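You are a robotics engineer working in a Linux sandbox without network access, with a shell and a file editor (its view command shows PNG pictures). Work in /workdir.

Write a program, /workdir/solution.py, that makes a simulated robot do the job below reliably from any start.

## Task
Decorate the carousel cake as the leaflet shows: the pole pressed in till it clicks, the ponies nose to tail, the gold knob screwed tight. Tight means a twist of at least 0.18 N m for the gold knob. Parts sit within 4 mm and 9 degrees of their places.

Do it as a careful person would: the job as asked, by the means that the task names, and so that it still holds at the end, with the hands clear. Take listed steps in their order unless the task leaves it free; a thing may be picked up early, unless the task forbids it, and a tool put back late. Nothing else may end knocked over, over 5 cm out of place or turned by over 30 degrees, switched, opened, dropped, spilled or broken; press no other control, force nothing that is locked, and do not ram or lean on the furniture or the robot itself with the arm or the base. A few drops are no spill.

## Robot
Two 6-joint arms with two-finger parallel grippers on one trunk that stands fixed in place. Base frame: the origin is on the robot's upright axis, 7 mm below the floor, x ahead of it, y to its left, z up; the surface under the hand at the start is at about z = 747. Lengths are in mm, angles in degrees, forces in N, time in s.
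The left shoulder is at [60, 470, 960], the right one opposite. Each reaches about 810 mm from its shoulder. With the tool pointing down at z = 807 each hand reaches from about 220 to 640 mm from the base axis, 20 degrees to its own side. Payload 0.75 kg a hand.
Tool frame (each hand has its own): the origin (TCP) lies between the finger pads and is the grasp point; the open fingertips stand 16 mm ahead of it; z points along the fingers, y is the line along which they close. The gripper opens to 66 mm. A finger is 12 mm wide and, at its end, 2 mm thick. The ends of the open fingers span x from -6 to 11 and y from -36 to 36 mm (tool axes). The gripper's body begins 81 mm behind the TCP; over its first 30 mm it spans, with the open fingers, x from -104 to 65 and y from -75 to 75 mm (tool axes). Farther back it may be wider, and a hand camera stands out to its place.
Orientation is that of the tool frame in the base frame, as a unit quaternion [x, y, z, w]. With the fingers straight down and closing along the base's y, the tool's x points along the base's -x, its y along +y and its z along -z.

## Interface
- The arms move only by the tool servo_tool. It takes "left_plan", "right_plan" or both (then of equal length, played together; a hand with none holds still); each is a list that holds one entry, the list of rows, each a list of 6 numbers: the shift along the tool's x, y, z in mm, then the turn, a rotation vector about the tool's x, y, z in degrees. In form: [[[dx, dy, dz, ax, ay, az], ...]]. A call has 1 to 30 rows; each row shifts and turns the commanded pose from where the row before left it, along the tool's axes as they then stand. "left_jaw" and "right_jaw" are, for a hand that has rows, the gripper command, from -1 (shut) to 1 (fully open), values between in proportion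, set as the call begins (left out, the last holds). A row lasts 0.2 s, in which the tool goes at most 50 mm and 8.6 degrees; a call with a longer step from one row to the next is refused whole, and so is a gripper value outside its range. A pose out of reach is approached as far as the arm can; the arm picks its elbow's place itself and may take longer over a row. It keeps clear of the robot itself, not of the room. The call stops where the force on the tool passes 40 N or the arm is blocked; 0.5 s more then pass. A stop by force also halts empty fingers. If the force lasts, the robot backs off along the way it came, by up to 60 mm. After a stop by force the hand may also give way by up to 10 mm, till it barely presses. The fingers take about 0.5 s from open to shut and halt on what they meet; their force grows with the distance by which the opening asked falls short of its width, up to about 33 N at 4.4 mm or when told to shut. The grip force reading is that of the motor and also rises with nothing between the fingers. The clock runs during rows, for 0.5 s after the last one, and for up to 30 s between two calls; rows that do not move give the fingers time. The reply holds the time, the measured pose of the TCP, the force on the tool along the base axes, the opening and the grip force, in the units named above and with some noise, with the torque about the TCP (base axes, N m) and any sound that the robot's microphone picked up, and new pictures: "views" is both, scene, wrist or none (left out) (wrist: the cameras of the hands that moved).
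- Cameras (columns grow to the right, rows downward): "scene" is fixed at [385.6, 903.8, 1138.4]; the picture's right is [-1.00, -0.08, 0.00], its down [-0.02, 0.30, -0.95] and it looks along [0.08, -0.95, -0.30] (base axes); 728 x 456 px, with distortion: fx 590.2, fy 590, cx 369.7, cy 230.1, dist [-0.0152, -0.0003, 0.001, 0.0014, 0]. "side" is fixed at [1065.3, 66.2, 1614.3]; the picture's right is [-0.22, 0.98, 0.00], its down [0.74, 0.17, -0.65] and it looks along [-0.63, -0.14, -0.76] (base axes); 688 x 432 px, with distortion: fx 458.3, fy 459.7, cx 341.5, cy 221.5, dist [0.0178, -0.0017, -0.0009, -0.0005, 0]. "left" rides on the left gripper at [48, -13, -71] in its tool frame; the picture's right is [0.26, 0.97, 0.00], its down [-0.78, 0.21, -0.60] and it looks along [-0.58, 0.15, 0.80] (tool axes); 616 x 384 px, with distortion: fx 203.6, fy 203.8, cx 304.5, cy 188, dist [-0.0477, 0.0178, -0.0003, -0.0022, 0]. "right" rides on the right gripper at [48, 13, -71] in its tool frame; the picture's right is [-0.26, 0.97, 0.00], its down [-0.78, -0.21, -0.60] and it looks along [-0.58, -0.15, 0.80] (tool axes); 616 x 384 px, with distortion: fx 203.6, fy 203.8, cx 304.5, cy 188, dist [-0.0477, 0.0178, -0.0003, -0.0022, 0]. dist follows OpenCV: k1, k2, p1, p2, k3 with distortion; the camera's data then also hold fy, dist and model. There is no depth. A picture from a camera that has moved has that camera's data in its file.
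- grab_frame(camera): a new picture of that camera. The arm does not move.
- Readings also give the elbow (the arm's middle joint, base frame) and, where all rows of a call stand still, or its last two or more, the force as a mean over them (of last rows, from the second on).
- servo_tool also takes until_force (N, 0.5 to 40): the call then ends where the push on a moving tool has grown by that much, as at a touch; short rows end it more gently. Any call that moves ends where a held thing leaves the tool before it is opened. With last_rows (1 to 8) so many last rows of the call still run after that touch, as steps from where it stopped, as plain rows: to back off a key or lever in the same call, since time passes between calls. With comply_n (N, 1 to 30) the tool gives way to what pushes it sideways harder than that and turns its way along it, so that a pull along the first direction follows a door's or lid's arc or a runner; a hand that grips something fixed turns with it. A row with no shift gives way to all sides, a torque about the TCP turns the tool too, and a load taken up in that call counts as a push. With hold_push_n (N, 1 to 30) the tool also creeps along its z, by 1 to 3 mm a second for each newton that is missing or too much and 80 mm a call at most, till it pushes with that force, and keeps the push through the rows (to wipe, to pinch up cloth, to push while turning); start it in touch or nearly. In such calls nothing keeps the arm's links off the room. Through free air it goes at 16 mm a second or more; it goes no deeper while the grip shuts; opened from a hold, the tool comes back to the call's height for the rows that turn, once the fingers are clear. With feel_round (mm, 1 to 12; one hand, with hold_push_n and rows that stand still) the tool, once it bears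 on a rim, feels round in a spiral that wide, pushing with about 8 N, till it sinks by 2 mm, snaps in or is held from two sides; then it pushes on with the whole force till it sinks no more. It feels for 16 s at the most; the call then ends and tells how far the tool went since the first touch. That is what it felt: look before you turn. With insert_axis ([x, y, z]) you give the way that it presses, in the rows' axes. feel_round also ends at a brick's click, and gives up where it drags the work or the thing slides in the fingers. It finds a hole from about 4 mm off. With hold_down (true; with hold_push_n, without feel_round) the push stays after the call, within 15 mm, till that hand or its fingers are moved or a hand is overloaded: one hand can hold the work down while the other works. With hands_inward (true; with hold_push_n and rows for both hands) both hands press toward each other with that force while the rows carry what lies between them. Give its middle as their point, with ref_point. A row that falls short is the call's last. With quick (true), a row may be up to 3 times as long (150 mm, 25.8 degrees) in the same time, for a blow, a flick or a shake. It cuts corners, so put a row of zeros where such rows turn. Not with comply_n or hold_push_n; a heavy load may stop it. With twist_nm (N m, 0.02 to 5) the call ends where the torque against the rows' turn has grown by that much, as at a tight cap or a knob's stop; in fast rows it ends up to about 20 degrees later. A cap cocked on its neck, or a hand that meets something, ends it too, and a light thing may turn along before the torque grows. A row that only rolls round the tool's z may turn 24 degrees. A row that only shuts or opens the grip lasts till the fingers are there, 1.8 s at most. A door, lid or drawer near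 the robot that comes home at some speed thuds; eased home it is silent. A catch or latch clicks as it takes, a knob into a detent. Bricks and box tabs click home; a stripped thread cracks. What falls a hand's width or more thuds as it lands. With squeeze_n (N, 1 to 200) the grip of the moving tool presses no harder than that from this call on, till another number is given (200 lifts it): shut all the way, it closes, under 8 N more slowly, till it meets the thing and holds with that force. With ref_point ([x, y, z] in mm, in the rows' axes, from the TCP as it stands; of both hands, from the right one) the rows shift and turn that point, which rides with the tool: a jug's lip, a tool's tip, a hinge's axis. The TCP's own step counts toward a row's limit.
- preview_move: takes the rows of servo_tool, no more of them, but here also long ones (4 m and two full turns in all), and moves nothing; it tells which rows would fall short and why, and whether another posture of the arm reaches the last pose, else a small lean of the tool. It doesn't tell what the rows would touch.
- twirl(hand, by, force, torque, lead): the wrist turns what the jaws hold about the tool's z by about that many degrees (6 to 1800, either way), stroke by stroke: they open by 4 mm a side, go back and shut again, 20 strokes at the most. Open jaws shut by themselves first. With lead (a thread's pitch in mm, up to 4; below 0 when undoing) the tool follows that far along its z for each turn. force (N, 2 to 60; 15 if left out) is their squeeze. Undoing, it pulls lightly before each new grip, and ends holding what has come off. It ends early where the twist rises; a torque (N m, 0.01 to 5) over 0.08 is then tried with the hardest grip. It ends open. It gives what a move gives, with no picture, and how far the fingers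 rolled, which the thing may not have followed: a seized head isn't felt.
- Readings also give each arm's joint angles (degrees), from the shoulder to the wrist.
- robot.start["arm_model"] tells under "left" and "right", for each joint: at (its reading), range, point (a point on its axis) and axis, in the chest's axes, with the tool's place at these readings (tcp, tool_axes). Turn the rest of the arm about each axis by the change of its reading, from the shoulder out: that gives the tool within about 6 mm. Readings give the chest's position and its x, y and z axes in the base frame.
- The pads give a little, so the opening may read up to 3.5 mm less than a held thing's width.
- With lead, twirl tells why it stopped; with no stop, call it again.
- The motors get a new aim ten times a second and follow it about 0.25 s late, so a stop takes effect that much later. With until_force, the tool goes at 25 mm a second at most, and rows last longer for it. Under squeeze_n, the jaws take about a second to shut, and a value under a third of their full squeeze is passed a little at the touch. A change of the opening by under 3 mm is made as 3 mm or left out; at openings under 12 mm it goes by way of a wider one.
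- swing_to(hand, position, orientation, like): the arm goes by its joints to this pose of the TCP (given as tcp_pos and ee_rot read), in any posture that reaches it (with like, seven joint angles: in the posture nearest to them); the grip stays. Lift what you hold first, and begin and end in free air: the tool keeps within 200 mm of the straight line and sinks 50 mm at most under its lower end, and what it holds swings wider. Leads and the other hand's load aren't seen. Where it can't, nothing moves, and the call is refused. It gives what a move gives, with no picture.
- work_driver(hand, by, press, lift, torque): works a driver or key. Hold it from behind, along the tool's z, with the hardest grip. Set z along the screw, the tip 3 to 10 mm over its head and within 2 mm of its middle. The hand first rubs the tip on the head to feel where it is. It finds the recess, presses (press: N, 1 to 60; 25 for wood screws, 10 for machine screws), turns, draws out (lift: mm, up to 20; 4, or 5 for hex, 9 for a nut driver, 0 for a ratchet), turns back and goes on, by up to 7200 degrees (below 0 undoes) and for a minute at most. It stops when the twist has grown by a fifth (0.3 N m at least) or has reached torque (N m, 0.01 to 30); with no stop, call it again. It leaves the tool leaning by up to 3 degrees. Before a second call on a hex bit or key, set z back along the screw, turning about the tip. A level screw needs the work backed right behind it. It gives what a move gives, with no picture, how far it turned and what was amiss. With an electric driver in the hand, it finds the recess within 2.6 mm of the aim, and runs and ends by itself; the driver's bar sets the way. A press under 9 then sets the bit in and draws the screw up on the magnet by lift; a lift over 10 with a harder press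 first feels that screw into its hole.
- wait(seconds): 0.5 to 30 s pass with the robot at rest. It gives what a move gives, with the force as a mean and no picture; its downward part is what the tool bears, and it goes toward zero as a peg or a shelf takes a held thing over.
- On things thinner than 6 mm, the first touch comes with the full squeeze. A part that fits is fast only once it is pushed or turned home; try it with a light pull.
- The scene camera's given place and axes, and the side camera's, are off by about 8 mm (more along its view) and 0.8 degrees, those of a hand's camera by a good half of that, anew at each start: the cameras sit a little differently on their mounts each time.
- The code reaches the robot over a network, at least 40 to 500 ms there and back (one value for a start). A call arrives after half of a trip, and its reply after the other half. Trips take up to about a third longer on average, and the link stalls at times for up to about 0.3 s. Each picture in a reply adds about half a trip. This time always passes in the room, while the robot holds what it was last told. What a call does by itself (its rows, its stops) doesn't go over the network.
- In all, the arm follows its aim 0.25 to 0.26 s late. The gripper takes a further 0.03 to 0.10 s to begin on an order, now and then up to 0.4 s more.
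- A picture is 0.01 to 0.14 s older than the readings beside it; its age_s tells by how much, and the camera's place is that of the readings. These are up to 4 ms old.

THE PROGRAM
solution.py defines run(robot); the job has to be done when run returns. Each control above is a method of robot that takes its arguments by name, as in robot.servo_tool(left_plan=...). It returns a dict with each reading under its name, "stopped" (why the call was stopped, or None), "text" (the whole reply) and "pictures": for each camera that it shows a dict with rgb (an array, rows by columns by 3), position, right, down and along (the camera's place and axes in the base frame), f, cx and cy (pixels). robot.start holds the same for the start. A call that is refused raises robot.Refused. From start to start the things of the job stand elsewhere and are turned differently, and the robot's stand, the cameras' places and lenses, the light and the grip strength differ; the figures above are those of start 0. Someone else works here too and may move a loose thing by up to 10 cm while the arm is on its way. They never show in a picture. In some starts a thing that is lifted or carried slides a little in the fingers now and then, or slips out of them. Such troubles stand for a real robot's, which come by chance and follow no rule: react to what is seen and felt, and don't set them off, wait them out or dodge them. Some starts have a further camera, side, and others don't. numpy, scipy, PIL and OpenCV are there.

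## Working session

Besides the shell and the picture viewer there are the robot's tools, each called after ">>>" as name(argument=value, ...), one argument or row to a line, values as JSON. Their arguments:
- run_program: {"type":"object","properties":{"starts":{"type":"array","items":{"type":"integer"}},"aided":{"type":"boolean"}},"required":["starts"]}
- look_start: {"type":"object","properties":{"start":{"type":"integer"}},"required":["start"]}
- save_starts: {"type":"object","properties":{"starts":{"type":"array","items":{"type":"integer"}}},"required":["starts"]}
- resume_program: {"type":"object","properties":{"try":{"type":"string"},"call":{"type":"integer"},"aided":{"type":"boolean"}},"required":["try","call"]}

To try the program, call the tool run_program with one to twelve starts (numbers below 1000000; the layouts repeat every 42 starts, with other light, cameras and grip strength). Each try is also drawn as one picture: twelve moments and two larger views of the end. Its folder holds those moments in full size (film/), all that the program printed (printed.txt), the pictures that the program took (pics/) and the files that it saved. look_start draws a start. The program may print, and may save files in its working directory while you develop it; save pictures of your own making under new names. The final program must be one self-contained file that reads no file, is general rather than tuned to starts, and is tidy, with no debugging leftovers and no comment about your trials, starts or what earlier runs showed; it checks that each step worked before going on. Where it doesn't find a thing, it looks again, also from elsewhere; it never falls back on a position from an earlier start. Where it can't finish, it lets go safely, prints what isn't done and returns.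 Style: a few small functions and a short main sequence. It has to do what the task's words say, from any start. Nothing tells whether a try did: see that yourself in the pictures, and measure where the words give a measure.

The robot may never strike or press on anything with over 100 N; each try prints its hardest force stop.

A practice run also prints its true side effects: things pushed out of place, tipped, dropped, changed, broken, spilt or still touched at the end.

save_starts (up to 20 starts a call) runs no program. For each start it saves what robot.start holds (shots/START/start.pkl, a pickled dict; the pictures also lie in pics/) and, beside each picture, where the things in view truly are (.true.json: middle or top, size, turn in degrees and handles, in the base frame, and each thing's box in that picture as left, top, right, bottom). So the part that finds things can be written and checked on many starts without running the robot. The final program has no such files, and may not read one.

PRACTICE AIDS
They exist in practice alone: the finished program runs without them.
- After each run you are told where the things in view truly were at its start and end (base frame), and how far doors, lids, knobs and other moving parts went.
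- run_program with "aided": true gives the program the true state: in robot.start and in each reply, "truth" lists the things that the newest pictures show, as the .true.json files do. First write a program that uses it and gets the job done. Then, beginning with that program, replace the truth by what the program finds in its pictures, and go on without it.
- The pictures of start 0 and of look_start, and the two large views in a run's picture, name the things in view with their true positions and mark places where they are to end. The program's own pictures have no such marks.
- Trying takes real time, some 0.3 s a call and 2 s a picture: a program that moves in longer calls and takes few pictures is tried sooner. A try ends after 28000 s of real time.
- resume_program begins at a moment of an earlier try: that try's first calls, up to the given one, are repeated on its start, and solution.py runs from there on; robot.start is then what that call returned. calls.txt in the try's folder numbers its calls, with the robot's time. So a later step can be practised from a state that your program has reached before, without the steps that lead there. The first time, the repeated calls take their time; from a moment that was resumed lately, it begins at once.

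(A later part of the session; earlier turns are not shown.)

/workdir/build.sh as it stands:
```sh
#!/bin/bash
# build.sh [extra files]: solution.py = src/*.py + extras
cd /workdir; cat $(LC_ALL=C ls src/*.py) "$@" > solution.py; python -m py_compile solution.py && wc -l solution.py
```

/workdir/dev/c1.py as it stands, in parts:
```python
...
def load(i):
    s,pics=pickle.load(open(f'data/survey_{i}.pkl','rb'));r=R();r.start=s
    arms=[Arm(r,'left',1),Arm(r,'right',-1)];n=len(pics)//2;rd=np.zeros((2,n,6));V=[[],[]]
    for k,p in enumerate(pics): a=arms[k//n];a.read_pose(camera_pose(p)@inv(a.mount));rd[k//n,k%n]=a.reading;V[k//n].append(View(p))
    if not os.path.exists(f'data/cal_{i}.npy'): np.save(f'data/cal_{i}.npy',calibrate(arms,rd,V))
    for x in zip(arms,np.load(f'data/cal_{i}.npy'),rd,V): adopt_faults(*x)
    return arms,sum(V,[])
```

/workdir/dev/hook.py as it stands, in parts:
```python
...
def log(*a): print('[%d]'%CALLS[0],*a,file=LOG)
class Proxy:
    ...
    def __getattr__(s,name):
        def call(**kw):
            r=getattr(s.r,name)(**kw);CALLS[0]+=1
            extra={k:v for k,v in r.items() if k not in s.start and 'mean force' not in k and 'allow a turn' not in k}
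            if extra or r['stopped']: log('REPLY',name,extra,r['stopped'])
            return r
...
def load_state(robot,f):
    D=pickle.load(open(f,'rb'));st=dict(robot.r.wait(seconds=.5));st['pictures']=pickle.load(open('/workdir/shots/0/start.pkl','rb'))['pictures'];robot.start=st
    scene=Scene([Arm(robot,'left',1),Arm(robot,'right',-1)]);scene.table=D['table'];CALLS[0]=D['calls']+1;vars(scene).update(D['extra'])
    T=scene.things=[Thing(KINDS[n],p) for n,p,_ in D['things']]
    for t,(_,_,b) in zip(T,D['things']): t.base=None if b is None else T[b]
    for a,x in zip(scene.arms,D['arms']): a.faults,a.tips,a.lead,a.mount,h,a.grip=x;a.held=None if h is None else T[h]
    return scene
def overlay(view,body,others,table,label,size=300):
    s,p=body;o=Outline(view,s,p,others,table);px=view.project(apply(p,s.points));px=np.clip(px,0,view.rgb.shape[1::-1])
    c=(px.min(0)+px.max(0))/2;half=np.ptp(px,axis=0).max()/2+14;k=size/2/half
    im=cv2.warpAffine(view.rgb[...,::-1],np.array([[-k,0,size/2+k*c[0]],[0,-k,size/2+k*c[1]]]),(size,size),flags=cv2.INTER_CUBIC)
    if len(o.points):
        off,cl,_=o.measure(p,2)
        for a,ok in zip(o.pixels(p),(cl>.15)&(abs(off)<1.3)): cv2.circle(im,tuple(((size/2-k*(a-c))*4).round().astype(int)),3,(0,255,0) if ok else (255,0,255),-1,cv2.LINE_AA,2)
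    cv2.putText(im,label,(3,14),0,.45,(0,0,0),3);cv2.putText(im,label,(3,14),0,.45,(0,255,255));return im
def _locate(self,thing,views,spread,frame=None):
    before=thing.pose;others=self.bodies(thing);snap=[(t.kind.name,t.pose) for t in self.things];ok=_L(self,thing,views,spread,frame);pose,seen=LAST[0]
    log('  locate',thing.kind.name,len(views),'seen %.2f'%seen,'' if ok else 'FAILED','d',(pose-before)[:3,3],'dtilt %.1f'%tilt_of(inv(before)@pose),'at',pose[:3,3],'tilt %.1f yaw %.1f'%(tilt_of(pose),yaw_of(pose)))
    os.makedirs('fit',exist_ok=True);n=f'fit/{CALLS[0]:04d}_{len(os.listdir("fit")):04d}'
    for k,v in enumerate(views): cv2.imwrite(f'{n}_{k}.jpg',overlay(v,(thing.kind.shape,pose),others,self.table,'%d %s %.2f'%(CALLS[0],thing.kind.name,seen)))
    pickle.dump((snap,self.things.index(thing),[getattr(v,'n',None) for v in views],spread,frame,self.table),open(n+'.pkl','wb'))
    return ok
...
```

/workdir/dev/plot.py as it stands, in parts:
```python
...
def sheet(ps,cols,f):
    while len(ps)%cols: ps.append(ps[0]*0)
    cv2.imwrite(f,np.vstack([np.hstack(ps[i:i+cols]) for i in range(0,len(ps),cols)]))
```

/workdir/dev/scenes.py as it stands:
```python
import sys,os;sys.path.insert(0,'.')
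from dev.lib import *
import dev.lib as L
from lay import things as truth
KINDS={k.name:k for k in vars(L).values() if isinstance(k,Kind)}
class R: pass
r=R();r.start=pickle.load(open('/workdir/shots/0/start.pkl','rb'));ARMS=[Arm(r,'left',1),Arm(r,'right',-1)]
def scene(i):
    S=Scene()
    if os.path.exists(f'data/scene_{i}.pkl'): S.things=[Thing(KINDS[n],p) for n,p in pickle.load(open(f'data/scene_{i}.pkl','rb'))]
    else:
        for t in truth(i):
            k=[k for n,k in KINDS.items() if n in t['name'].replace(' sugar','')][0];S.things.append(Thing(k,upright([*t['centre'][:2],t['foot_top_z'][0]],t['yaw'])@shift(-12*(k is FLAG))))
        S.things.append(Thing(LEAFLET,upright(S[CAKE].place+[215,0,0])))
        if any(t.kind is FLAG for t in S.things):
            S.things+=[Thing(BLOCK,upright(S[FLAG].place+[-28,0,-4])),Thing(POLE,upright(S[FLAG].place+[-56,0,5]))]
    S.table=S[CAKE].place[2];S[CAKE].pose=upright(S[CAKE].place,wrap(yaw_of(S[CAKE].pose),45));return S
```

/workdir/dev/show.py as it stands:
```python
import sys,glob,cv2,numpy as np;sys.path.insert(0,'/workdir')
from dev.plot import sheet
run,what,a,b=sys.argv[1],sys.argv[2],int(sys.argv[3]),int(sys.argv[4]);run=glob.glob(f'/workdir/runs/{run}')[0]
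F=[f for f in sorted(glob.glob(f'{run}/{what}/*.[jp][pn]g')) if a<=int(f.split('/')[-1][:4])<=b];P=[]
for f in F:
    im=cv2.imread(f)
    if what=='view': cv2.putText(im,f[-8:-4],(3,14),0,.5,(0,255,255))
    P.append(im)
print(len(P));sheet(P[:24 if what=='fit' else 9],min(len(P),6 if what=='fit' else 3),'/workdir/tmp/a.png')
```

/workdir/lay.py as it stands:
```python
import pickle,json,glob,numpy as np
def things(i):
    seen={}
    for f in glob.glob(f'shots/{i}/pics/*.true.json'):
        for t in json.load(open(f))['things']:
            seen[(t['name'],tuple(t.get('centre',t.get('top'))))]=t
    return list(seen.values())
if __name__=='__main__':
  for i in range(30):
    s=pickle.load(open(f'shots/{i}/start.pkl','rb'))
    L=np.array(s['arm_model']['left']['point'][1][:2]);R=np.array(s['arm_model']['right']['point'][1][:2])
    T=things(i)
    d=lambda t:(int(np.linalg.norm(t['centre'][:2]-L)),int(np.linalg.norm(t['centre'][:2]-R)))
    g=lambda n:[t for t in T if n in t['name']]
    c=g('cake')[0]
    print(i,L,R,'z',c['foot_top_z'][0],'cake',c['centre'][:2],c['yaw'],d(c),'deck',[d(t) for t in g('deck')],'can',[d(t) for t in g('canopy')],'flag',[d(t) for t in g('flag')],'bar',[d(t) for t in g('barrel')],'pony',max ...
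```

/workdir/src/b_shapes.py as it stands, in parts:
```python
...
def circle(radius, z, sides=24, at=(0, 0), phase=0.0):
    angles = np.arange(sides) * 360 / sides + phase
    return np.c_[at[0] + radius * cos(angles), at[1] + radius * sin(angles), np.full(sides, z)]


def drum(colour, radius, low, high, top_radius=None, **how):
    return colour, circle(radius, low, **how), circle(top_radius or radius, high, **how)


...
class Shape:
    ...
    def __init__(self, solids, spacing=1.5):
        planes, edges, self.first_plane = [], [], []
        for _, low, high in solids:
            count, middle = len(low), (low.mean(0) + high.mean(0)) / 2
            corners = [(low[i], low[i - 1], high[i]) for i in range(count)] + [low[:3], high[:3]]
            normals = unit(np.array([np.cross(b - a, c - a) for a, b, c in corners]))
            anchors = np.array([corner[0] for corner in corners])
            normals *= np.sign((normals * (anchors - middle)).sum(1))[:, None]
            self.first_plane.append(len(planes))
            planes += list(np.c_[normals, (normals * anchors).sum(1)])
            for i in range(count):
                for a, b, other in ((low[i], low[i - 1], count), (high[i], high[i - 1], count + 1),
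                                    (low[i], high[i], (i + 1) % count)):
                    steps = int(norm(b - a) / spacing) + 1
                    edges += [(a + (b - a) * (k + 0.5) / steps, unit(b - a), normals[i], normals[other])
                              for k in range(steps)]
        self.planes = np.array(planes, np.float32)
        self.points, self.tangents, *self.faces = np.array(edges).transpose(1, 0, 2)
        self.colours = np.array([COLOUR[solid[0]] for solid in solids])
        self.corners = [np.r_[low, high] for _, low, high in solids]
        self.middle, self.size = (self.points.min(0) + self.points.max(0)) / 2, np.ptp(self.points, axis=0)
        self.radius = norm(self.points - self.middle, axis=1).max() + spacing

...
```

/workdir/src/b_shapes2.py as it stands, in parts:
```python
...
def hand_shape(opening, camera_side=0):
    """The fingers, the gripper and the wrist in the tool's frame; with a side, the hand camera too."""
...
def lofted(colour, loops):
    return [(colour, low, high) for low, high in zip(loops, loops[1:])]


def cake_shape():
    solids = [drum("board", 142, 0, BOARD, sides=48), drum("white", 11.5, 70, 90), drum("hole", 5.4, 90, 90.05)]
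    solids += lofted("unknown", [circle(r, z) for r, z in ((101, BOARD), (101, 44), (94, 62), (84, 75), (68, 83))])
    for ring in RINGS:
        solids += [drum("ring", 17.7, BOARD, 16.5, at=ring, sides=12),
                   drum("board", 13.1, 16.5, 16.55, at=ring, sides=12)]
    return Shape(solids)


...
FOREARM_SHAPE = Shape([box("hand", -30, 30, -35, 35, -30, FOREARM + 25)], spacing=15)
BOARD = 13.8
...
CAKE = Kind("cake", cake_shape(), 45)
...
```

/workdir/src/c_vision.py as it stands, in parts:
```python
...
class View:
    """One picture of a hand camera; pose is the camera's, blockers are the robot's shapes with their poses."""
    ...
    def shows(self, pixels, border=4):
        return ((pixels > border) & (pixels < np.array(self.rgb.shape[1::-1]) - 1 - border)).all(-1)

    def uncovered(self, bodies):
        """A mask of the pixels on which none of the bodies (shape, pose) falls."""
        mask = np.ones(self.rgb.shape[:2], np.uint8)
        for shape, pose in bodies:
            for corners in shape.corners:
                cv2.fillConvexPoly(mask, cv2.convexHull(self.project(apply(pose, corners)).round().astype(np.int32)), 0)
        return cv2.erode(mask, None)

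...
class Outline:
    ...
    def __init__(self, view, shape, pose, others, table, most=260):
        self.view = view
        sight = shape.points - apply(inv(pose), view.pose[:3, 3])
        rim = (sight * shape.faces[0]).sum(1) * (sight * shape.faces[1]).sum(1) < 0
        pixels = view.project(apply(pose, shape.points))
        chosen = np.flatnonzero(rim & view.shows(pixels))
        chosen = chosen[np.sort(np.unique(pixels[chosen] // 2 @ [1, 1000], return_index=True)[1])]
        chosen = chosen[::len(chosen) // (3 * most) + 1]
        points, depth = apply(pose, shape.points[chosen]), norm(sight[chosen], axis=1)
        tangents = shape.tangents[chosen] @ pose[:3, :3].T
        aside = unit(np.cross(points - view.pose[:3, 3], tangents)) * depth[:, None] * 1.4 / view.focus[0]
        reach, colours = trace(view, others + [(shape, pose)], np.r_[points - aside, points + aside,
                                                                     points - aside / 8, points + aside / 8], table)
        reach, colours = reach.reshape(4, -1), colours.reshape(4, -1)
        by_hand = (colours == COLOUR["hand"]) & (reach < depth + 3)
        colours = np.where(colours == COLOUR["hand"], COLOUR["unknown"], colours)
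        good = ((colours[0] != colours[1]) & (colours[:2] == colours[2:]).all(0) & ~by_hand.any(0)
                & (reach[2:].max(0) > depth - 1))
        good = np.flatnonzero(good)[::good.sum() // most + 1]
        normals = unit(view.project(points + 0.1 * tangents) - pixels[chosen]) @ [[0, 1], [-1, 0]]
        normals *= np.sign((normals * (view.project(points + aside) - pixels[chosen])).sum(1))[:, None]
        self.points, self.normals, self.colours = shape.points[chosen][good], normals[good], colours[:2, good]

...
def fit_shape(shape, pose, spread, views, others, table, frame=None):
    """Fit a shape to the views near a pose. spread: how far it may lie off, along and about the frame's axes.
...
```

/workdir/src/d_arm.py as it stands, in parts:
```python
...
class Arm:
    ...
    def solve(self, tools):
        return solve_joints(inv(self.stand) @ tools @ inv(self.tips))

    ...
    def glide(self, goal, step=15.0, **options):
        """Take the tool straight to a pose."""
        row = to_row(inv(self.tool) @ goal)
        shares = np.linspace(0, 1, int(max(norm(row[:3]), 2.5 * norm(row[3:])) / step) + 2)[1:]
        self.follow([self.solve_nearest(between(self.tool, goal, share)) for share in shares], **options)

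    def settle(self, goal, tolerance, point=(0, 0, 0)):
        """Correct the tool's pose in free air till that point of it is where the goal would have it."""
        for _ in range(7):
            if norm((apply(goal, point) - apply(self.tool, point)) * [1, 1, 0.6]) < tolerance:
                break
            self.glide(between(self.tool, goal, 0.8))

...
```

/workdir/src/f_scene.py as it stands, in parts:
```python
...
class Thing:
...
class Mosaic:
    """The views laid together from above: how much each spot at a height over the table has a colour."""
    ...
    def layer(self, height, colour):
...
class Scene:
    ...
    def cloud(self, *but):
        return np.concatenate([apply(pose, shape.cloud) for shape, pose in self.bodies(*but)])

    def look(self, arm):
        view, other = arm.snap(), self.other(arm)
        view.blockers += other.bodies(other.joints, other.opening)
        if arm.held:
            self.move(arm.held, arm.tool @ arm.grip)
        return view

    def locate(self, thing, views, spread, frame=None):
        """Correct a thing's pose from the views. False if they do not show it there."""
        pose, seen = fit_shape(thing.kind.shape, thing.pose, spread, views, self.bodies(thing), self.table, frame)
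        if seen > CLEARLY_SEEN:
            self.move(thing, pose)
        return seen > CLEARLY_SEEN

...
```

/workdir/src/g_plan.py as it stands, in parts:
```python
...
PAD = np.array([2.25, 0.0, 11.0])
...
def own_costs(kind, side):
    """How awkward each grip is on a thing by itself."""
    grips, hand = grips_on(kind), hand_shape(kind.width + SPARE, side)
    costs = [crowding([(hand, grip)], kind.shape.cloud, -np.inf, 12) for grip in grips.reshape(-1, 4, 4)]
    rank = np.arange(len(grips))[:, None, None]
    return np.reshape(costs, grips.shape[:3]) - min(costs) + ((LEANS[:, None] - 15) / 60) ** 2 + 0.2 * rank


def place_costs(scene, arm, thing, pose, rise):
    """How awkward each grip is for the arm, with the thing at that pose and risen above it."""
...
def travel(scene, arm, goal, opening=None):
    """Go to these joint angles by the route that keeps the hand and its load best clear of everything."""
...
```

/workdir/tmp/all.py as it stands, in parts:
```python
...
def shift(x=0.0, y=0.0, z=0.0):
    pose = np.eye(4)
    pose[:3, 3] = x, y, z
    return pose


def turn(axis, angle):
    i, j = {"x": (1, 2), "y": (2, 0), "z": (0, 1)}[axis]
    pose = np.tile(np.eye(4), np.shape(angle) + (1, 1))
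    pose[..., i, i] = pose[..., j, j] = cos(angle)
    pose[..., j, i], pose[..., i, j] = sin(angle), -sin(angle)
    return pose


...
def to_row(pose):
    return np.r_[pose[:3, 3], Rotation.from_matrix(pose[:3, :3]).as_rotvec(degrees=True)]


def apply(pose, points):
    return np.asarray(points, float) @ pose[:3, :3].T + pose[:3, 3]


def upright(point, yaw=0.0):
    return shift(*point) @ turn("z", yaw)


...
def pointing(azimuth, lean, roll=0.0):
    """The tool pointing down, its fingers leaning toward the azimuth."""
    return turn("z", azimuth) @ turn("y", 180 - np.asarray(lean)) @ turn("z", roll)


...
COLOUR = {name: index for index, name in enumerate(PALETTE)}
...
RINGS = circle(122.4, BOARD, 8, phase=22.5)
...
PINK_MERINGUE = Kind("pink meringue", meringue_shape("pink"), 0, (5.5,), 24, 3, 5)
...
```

View /workdir/tmp/a.png

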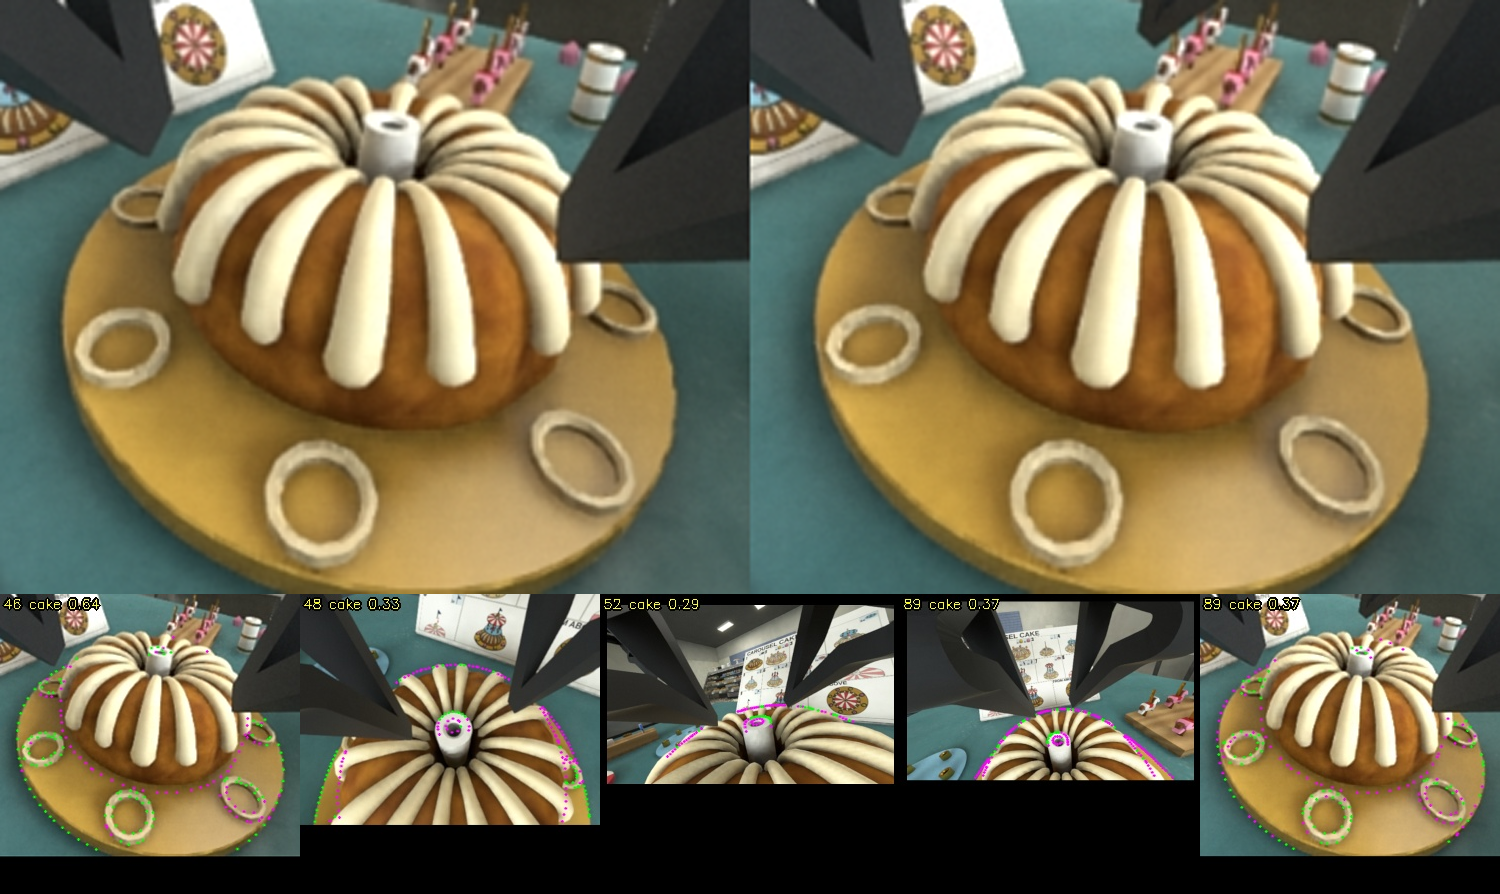

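```bash
cd /workdir && python - <<'E'
p='src/b_shapes.py';s=open(p).read()
s=s.replace('''    "ring":''','''    "cake": (4.9, 0.2, 0.45, 0.60, 0.25, 0.22),
    "ring":''')
s=s.replace("planes, edges, self.first_plane = [], [], []\n        for _, low, high in solids:","planes, edges, sharp, self.first_plane = [], [], [], []\n        for colour, low, high in solids:")
s=s.replace("""        self.planes = np.array(planes, np.float32)
""","""                    sharp += [colour != "cake"] * steps
        self.planes, self.sharp = np.array(planes, np.float32), np.array(sharp)
""")
open(p,'w').write(s)
p='src/c_vision.py';s=open(p).read()
s=s.replace("np.flatnonzero(rim & view.shows(pixels))","np.flatnonzero(rim & shape.sharp & view.shows(pixels))")
open(p,'w').write(s)
p='src/b_shapes2.py';s=open(p).read()
s=s.replace(''', drum("white", 11.5, 70, 90), drum("hole", 5.4, 90, 90.05)]
    solids += lofted("unknown", [circle(r, z) for r, z in ((101, BOARD), (101, 44), (94, 62), (84, 75), (68, 83))])''',''', drum("white", 11.8, 50, 90)]
    section = [(r, 0, z) for r, z in ((22, BOARD), (94, BOARD), (102, 32), (101, 48), (93, 66), (77, 79), (58, 81),
                                      (38, 73), (22, 52))]
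    solids += lofted("cake", [apply(turn("z", angle), section) for angle in range(0, 361, 20)])''')
open(p,'w').write(s)
p='dev/hook.py';s=open(p).read()
s=s.replace("and 'allow a turn' not in k}","and 'allow a turn' not in k and k!='taken'}")
open(p,'w').write(s)
E
cat > dev/replay.py <<'E'
import sys,os;sys.path.insert(0,'/workdir')
from dev.lib import *
import dev.lib as L
KINDS={k.name:k for k in vars(L).values() if isinstance(k,Kind)}
def rundir(r): return glob.glob(f'/workdir/runs/{r}')[0]
def view(run,n):
    f,c,lens,pose,B,o1,o2,side=pickle.load(open(f'{run}/view/{n:04d}.pkl','rb'));rgb=np.ascontiguousarray(cv2.imread(f'{run}/view/{n:04d}.png')[::-1,::-1,::-1])
    return View(dict(rgb=rgb,f=f[0],fy=f[1],cx=c[0]+.5,cy=c[1]+.5,dist=lens),pose,zip([hand_shape(round(o1)),FOREARM_SHAPE,hand_shape(round(o2),side),FOREARM_SHAPE],B))
src=open('/workdir/dev/hook.py').read();exec(src[src.index('def overlay'):src.index('def _locate')])
E
cat > /tmp/t.py <<'E'
import sys;sys.path.insert(0,'/workdir')
from dev.replay import *
r=rundir('012*');P=upright([466.3,-68,744.4],-.2);ps=[]
for n in (46,48,50,52,54,67):
    v=view(r,n);Q,seen=fit_shape(CAKE.shape,P,[2,2,.5,0,0,2],[v],[],744.4);print(n,seen,(Q-P)[:3,3])
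    im=v.rgb[...,::-1].copy();m=v.uncovered([(CAKE.shape,P)]);m=cv2.dilate(m,None);im[(m-cv2.erode(m,None))>0]=(0,0,255);ps.append(np.hstack([im[::-1,::-1],overlay(v,(CAKE.shape,Q),[],744.4,'',384)]))
sheet(ps,2,'/workdir/tmp/a.png')
E
python /tmp/t.py
cat > dev/e7.py <<'E'
def run(robot):
    robot=Proxy(robot);S=load_state(robot,'/workdir/runs/012_start7/state_44.pkl')
    cake=S[CAKE];L,R=S.arms
    G=lambda z=0:shift(*cake.place)@shift(z=85+z)@pointing(90,25)@shift(*-PAD)
    travel(S,L,L.solve(shift(*cake.place+[-60,180,170])@pointing(-80,35)));S.locate(cake,[S.look(L)],[2,2,.5,0,0,2])
    travel(S,R,R.solve(G()@shift(z=-40)),34);S.locate(cake,[S.look(R),S.look(L)],[2,2,.5,0,0,2])
    R.settle(G(12),1.5);R.settle(G(),1.2);g=G();c=cake.pose
    for a in (-8,-15,-22,-30,-45,-60,-80,-70,-60,-45,-20,0,5):
        R.glide(shift(a)@g,5)
        log(a,to_row(inv(g)@R.tool)[3:],(R.tool-g)[:3,3],R.reply['right_force'],R.reply['right_wrist_torque'],R.opening)
        if a in(-30,-80,-45,5):
            cake.pose=shift((R.tool-g)[0,3])@c;S.locate(cake,[S.look(L)],[6,3,.5,0,0,3])
    R.glide(shift(-3)@R.tool);R.glide(shift(z=50)@R.tool);S.locate(cake,[S.look(R),S.look(L)],[3,3,.5,0,0,8])
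E
./build.sh dev/hook.py dev/e7.py
```

```text
46 0.7547169811320755 [ 0.13  0.09 -0.29]
48 0.4740740740740741 [ 1.68  0.83 -1.27]
50 0.3153153153153153 [ 1.93 -0.82 -0.64]
52 0.38524590163934425 [0.04 1.01 0.54]
54 0.39069767441860465 [ 1.17  1.19 -0.18]
67 0.37815126050420167 [-0.14 -1.26  0.31]
1009 solution.py
```

View /workdir/tmp/a.png

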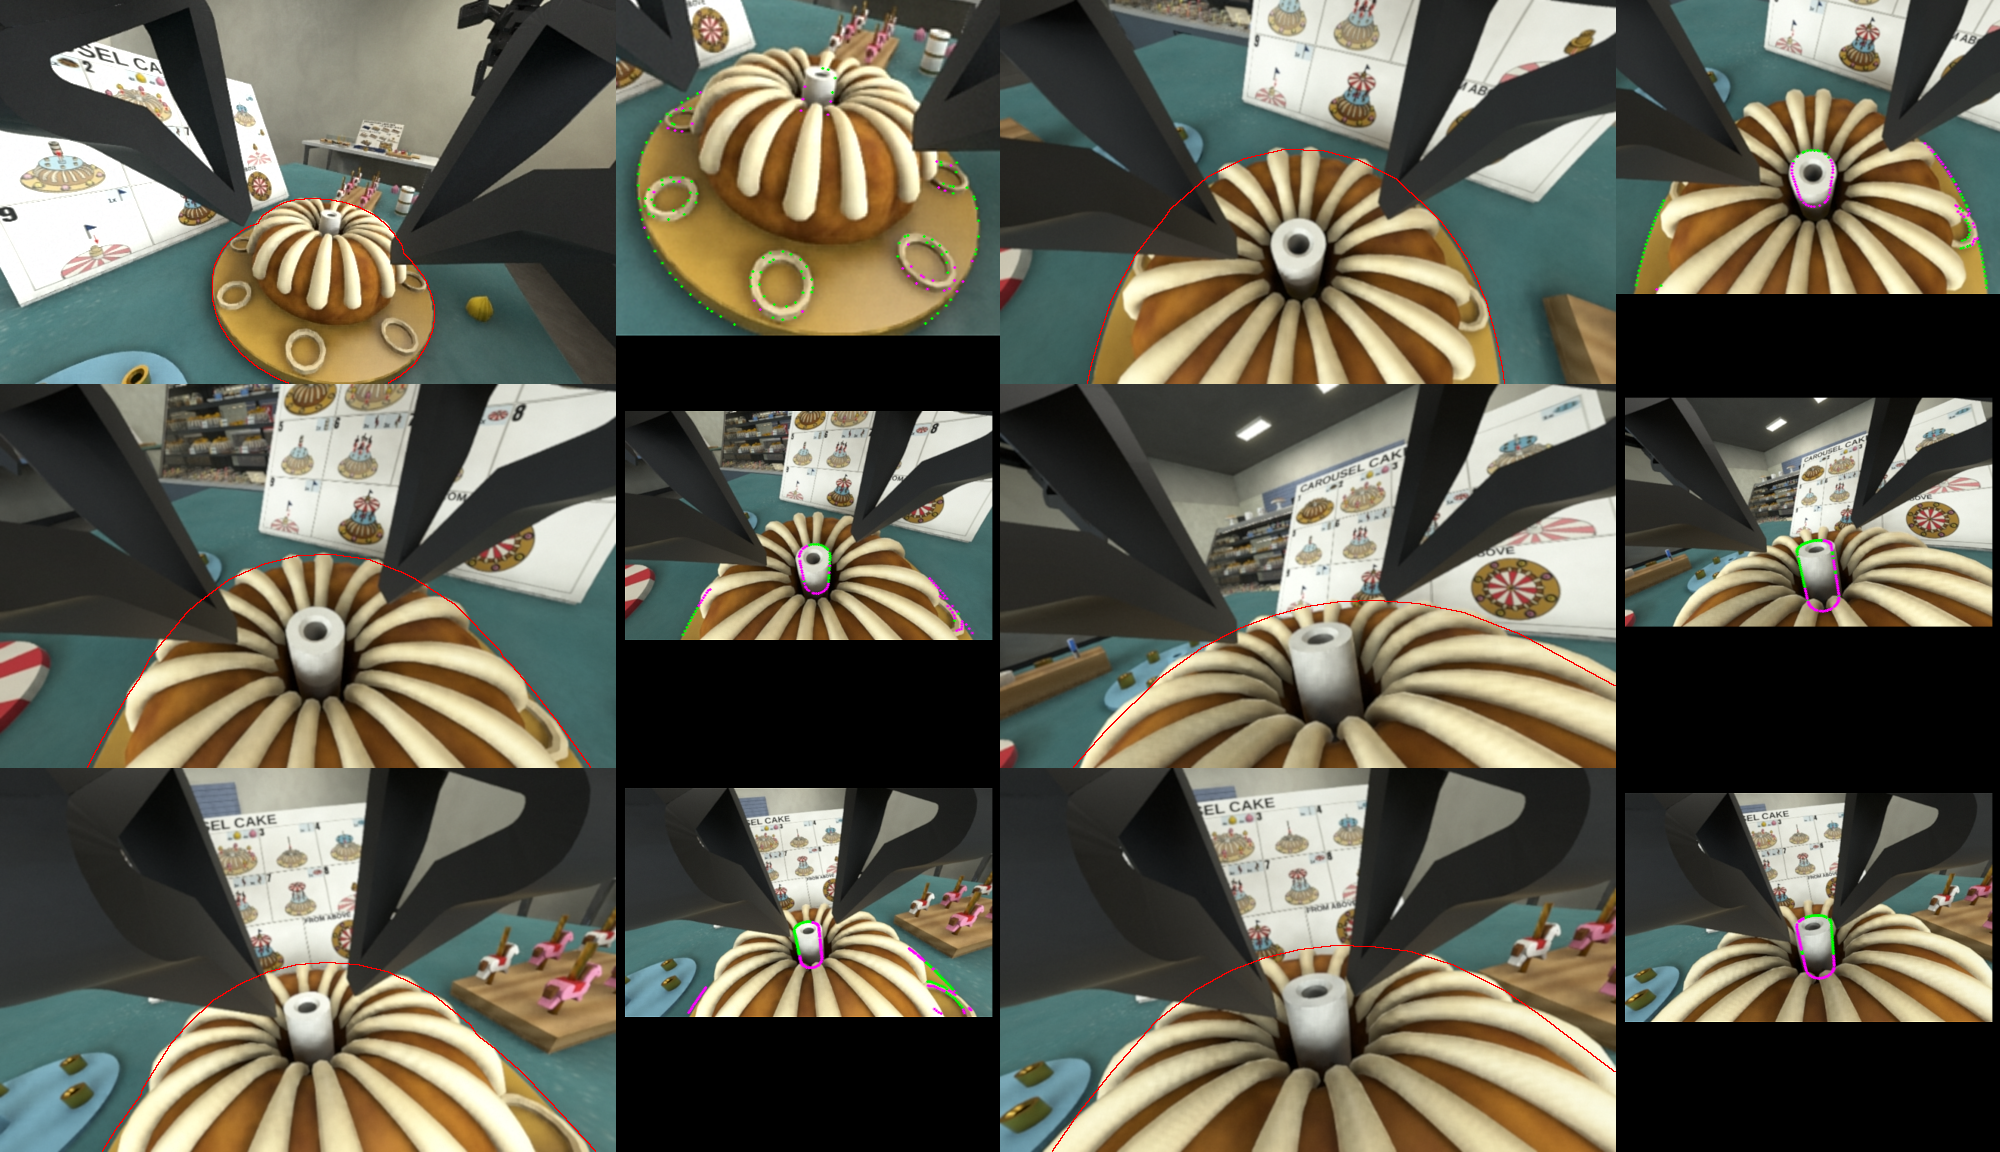

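>>> resume_program(
  try="012_start7",
  call=44,
)

```text
start 7: the program ran to its end; ended at 109 s after 40 calls; force stops 0; side effects: none; picture: runs/013_start7/film.png
truly, at the start (base frame, mm): carousel ring cake middle [468.0, -72.0, 791.0], turned -91.0 degrees; carousel deck middle [496.0, 183.0, 754.0], turned -76.0 degrees; carousel barrel middle [412.0, -391.0, 782.0], turned -57.0 degrees; white sugar pony middle [543.0, -287.0, 791.0], turned -84.0 degrees; pink sugar pony middle [495.0, -371.0, 791.0], turned -84.0 degrees; white sugar pony middle [559.0, -443.0, 791.0], turned -84.0 degrees; pink sugar pony middle [551.0, -365.0, 791.0], turned -84.0 degrees; white sugar pony middle [503.0, -448.0, 791.0], turned -84.0 degrees; pink sugar pony middle [488.0, -293.0, 791.0], turned -84.0 degrees; striped canopy middle [296.0, 185.0, 764.0], turned -86.0 degrees; blue flag middle [421.0, 304.0, 777.0], turned -93.0 degrees; pink meringue middle [347.0, -261.0, 760.0], turned -161.0 degrees; yellow meringue middle [276.0, -129.0, 760.0], turned -5.0 degrees; pink meringue middle [528.0, -550.0, 760.0], turned -118.0 degrees; yellow meringue middle [308.0, -430.0, 760.0], turned 88.0 degrees; pink meringue middle [463.0, -573.0, 760.0], turned 33.0 degrees
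truly, at the end (base frame, mm): carousel ring cake middle [472.0, -70.0, 791.0], turned -90.0 degrees; carousel deck middle [496.0, 183.0, 754.0], turned -76.0 degrees; carousel barrel middle [412.0, -391.0, 782.0], turned -57.0 degrees; white sugar pony middle [543.0, -287.0, 791.0], turned -84.0 degrees; pink sugar pony middle [495.0, -371.0, 791.0], turned -84.0 degrees; white sugar pony middle [559.0, -443.0, 791.0], turned -84.0 degrees; pink sugar pony middle [551.0, -365.0, 791.0], turned -84.0 degrees; white sugar pony middle [503.0, -448.0, 791.0], turned -84.0 degrees; pink sugar pony middle [488.0, -293.0, 791.0], turned -84.0 degrees; striped canopy middle [296.0, 185.0, 764.0], turned -86.0 degrees; blue flag middle [421.0, 304.0, 777.0], turned -93.0 degrees; pink meringue middle [347.0, -261.0, 760.0], turned -161.0 degrees; yellow meringue middle [256.0, -137.0, 760.0], turned 7.0 degrees; pink meringue middle [528.0, -550.0, 760.0], turned -118.0 degrees; yellow meringue middle [308.0, -430.0, 760.0], turned 88.0 degrees; pink meringue middle [463.0, -573.0, 760.0], turned 33.0 degrees
```

```bash
cd /workdir && cat runs/013_start7/log.txt; python dev/show.py 013* view 40 99
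```

```text
[47]   locate cake 1 seen 0.79  d [ 0.29  0.35 -0.18] dtilt 0.0 at [466.43 -67.81 744.41] tilt 0.0 yaw -0.1
[50]   locate cake 2 seen 0.69  d [-1.08 -0.14 -0.29] dtilt 0.0 at [465.35 -67.96 744.12] tilt 0.0 yaw -0.5
[63] -8 [ 0.67 -0.04 -0.02] [-2.49 -2.15  1.16] [12.5, 8.8, -3.5] [-0.14, 0.01, 0.16] 34.0
[64] -15 [ 1.1  -0.02  0.41] [-6.95 -5.36  2.95] [12.3, 6.8, -4.7] [0.08, -0.15, 0.01] 34.6
[65] -22 [ 0.63 -0.16  0.53] [-17.11  -2.94   3.87] [14.7, 6.5, -4.1] [-0.02, 0.03, 0.05] 34.6
[66] -30 [ 0.28 -0.48  0.38] [-28.74  -0.14   4.29] [14.3, 6.3, -1.4] [-0.04, -0.01, 0.0] 34.6
[67]   locate cake 1 seen 0.82  d [ 3.89  1.4  -0.28] dtilt 0.0 at [440.5  -66.56 743.83] tilt 0.0 yaw -0.4
[68] -45 [ 0.23 -0.36 -0.23] [-44.97   1.45   4.97] [12.6, 6.2, -2.7] [-0.04, -0.02, -0.03] 34.6
[69]   locate cake 1 seen 0.79  d [ 4.23  2.23 -0.22] dtilt 0.0 at [424.6  -65.73 743.9 ] tilt 0.0 yaw -0.1
[70] -60 [ 0.42 -0.32 -0.9 ] [-59.8    2.23   5.84] [13.3, 7.6, -2.9] [-0.14, -0.03, 0.17] 34.6
[71] -80 [ 0.29 -0.68 -0.41] [-80.59   3.13   6.63] [13.3, 7.1, -2.9] [-0.05, -0.01, 0.13] 34.6
[72]   locate cake 1 seen 0.76  d [ 3.95  3.75 -0.35] dtilt 0.0 at [388.7  -64.2  743.77] tilt 0.0 yaw 0.3
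[73] -70 [-0.51 -0.28 -0.66] [-80.53   4.56   2.76] [-5.6, -7.7, 2.9] [0.04, -0.14, -0.1] 34.3
[74] -60 [-1.31  0.44 -0.84] [-71.82   4.89  -1.72] [-11.9, -8.2, 4.8] [0.08, -0.08, -0.04] 34.6
[75] -45 [-0.85  0.49 -0.57] [-51.92   4.97  -2.13] [-13.7, -8.6, 1.1] [0.11, -0.08, 0.0] 34.6
[76]   locate cake 1 seen 0.70  d [-4.62  3.44 -0.22] dtilt 0.0 at [408.8  -64.51 743.89] tilt 0.0 yaw 0.8
[77] -20 [-0.6  -0.34  0.22] [-22.7    3.77  -1.68] [-13.6, -6.5, 0.9] [0.0, 0.02, -0.11] 34.6
[78] 0 [ 0.04  0.02 -0.24] [ 2.75  0.06 -2.01] [-11.7, -5.1, 0.9] [-0.07, 0.23, 0.0] 34.6
[79] 5 [ 0.07  0.01 -0.1 ] [ 7.62 -0.83 -2.01] [-16.6, -7.0, 1.4] [0.04, -0.09, 0.05] 34.6
[80]   locate cake 1 seen 0.79  d [-4.35  1.75 -0.18] dtilt 0.0 at [468.62 -66.21 743.94] tilt 0.0 yaw 0.4
[84]   locate cake 2 seen 0.70  d [ 0.02 -0.35  0.04] dtilt 0.0 at [468.64 -66.56 743.98] tilt 0.0 yaw -0.0
10
```

View /workdir/tmp/a.png

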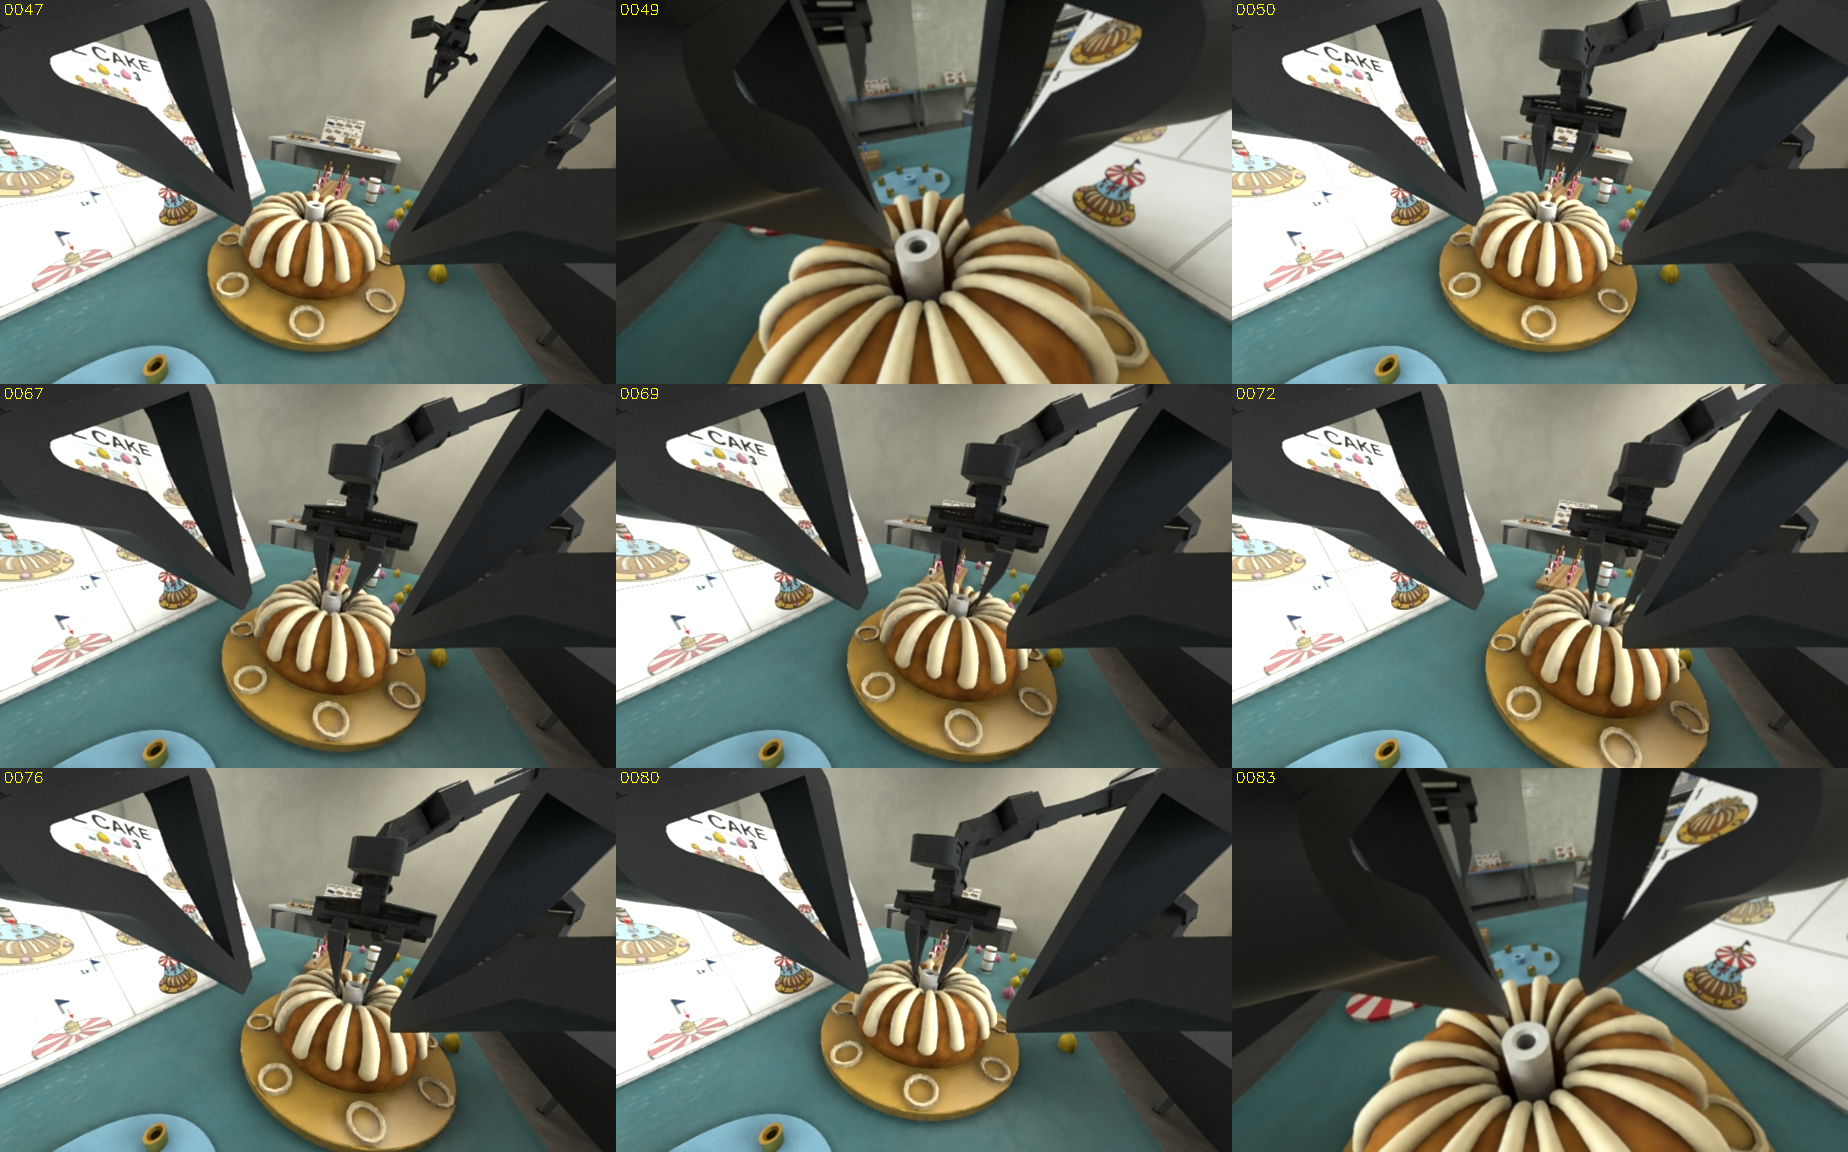

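```bash
cd /workdir && sed -i 's/S=Scene()/S=Scene(ARMS)/' dev/scenes.py && cat > dev/p2.py <<'E'
import sys;sys.path.insert(0,'.')
from dev.scenes import *
for i in map(int,sys.argv[1:]):
    S=scene(i);C0=S[CAKE].pose;m=Thing(PINK_MERINGUE,C0);S.things=[t for t in S.things if 'mer' not in t.kind.name];o=[]
    for s in (0,80,120,160):
        C=S[CAKE].pose=C0@shift(-s);gap=norm((S.cloud(S[CAKE])-C[:3,3])[:,:2],axis=1).min()-142
        c=np.array([[(place_costs(S,a,m,C@shift(*RINGS[k]),20)+own_costs(m.kind,a.side)).min() for a in ARMS] for k in (3,2,1,0,7,6)])
        o.append('%3.0f '%gap+''.join('R' if r<2.5 else 'L' if l<2.5 else 'r' if r<5 else 'l' if l<5 else '.' for l,r in c))
    print(i,C0[:2,3].round(),*o,sep=' | ')
E
export OMP_NUM_THREADS=1; python dev/p2.py $(seq 0 14) > tmp/1.txt & python dev/p2.py $(seq 15 29) > tmp/2.txt; wait; cat tmp/1.txt tmp/2.txt
cat > /tmp/t.py <<'E'
import sys;sys.path.insert(0,'/workdir')
from dev.c1 import *
ps=[]
for i in range(12):
    arms,V=load(i);T=pickle.load(open(f'data/scene_{i}.pkl','rb'));c=T[0][1][:3,3]
    M=Mosaic(V,[],c[2],(60,-820),(900,680));im=cv2.cvtColor((M.layer(0,COLOUR['table'])*255).astype(np.uint8),8)
    for n,p in T: cv2.circle(im,(int((p[1,3]+820)/4),int((p[0,3]-60)/4)),{'cake':35,'deck':18,'canopy':19}.get(n,3),(0,0,255))
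    im[::25,::4]=(0,255,255);ps.append(cv2.resize(im[::-1,::-1].copy(),None,fx=1.3,fy=1.3))
sheet(ps,4,'tmp/a.png')
E
python /tmp/t.py
```

```text
0 | [466.   8.] |  25 RLL..R |  51 RLLlrR |  45 RLLLRR |  46 RLLLRR
1 | [431.  30.] |  33 RLLl.R |  41 RLLLrR |  39 RLLLRR |  43 RLLLRR
2 | [ 475. -194.] |  32 RRr.RR |  47 RRRRRR |  66 RRRRRR |  80 RRRRRR
3 | [456.  53.] |  24 RLLl.R |  34 RLLLrR |  30 RLLLrR |  33 RLLLRR
4 | [ 468. -151.] |  27 RLl.rR |  56 RRLrRR |  59 RRRRRR |  58 RRRRRR
5 | [ 477. -125.] |  23 RLl.rR |  42 RRLrRR |  35 RRLRRR |  30 RRLRRR
6 | [497. -19.] |  50 RLL..R |  44 RLLlrR |  39 RLLlRR |  41 RLLLRR
7 | [467. -69.] |  41 RLL.rR |  53 RLLlRR |  41 RRLrRR |  36 RRLLRR
8 | [434. -34.] |  57 RLL..R |  59 RLLLRR |  55 RLLLRR |  57 RRLLRR
9 | [ 462. -122.] |  45 RLl.rR |  42 RRLrRR |  49 RRLRRR |  62 RRRRRR
10 | [ 482. -114.] |  35 RLL.rR |  53 RRLrRR |  65 RRLrRR |  66 RRRRRR
11 | [425.   2.] |  54 RLLl.R |  59 RLLLRR |  66 RLLLRR |  78 RLLLRR
12 | [487.  26.] |  33 RLL..R |  60 RLLlrR |  59 RLLLrR |  57 RLLLRR
13 | [494.  36.] |  54 RLL..R |  35 RLLlrR |  28 RLLLrR |  27 RLLLRR
14 | [ 460. -101.] |  38 RLL.rR |  54 RLLrRR |  68 RRLrRR |  67 RRLRRR
15 | [495. -78.] |  50 RLL.rR |  27 RLL.RR |  25 RLL.RR |  29 RLLrRR
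16 | [414.  40.] |  44 RLLl.R |  41 RLLLRR |  39 RLLLRR |  44 RLLLRR
17 | [488. -27.] |  42 RLL..R |  42 RLLlrR |  42 RLLlRR |  47 RLLLRR
18 | [437. -78.] |  41 RLL.rR |  40 RLLrRR |  38 RRLRRR |  41 RRLRRR
19 | [ 429. -101.] |  26 RLL.rR |  42 RRLrRR |  61 RRLRRR |  84 RRRRRR
20 | [483.   9.] |  44 RLL..R |  31 RLLlrR |   9 RLLLrR |  -6 RLLLRR
21 | [448. -73.] |  41 RLL.rR |  46 RLLlRR |  45 RRLrRR |  48 RRLRRR
22 | [ 489. -128.] |  39 RLl..R |  71 RRLrRR |  79 RRLrRR |  80 RRRRRR
23 | [498. -91.] |  50 RLL..R |  20 RLL.RR |  -1 RRLrRR | -13 RRLrRR
24 | [503.  16.] |  53 RLL..R |  36 RLLlrR |  35 RLLlrR |  41 RLLLRR
25 | [499.  18.] |  40 RLL..R |  66 RLL.rR |  88 RLLlRR |  92 RLLLRR
26 | [474. -89.] |  39 RLL..R |  40 RRLlRR |  37 RRLrRR |  41 RRRRRR
27 | [ 500. -104.] |  39 RLL..R |  51 RRL.RR |  69 RRLrRR |  75 RRLRRR
28 | [525. -13.] |  43 RLL..R |  40 RLL.rR |  37 RLLlrR |  40 RLLlRR
29 | [504. -33.] |  39 RLL..R |  41 RLL.rR |  40 RLLlRR |  48 RLLlRR
```

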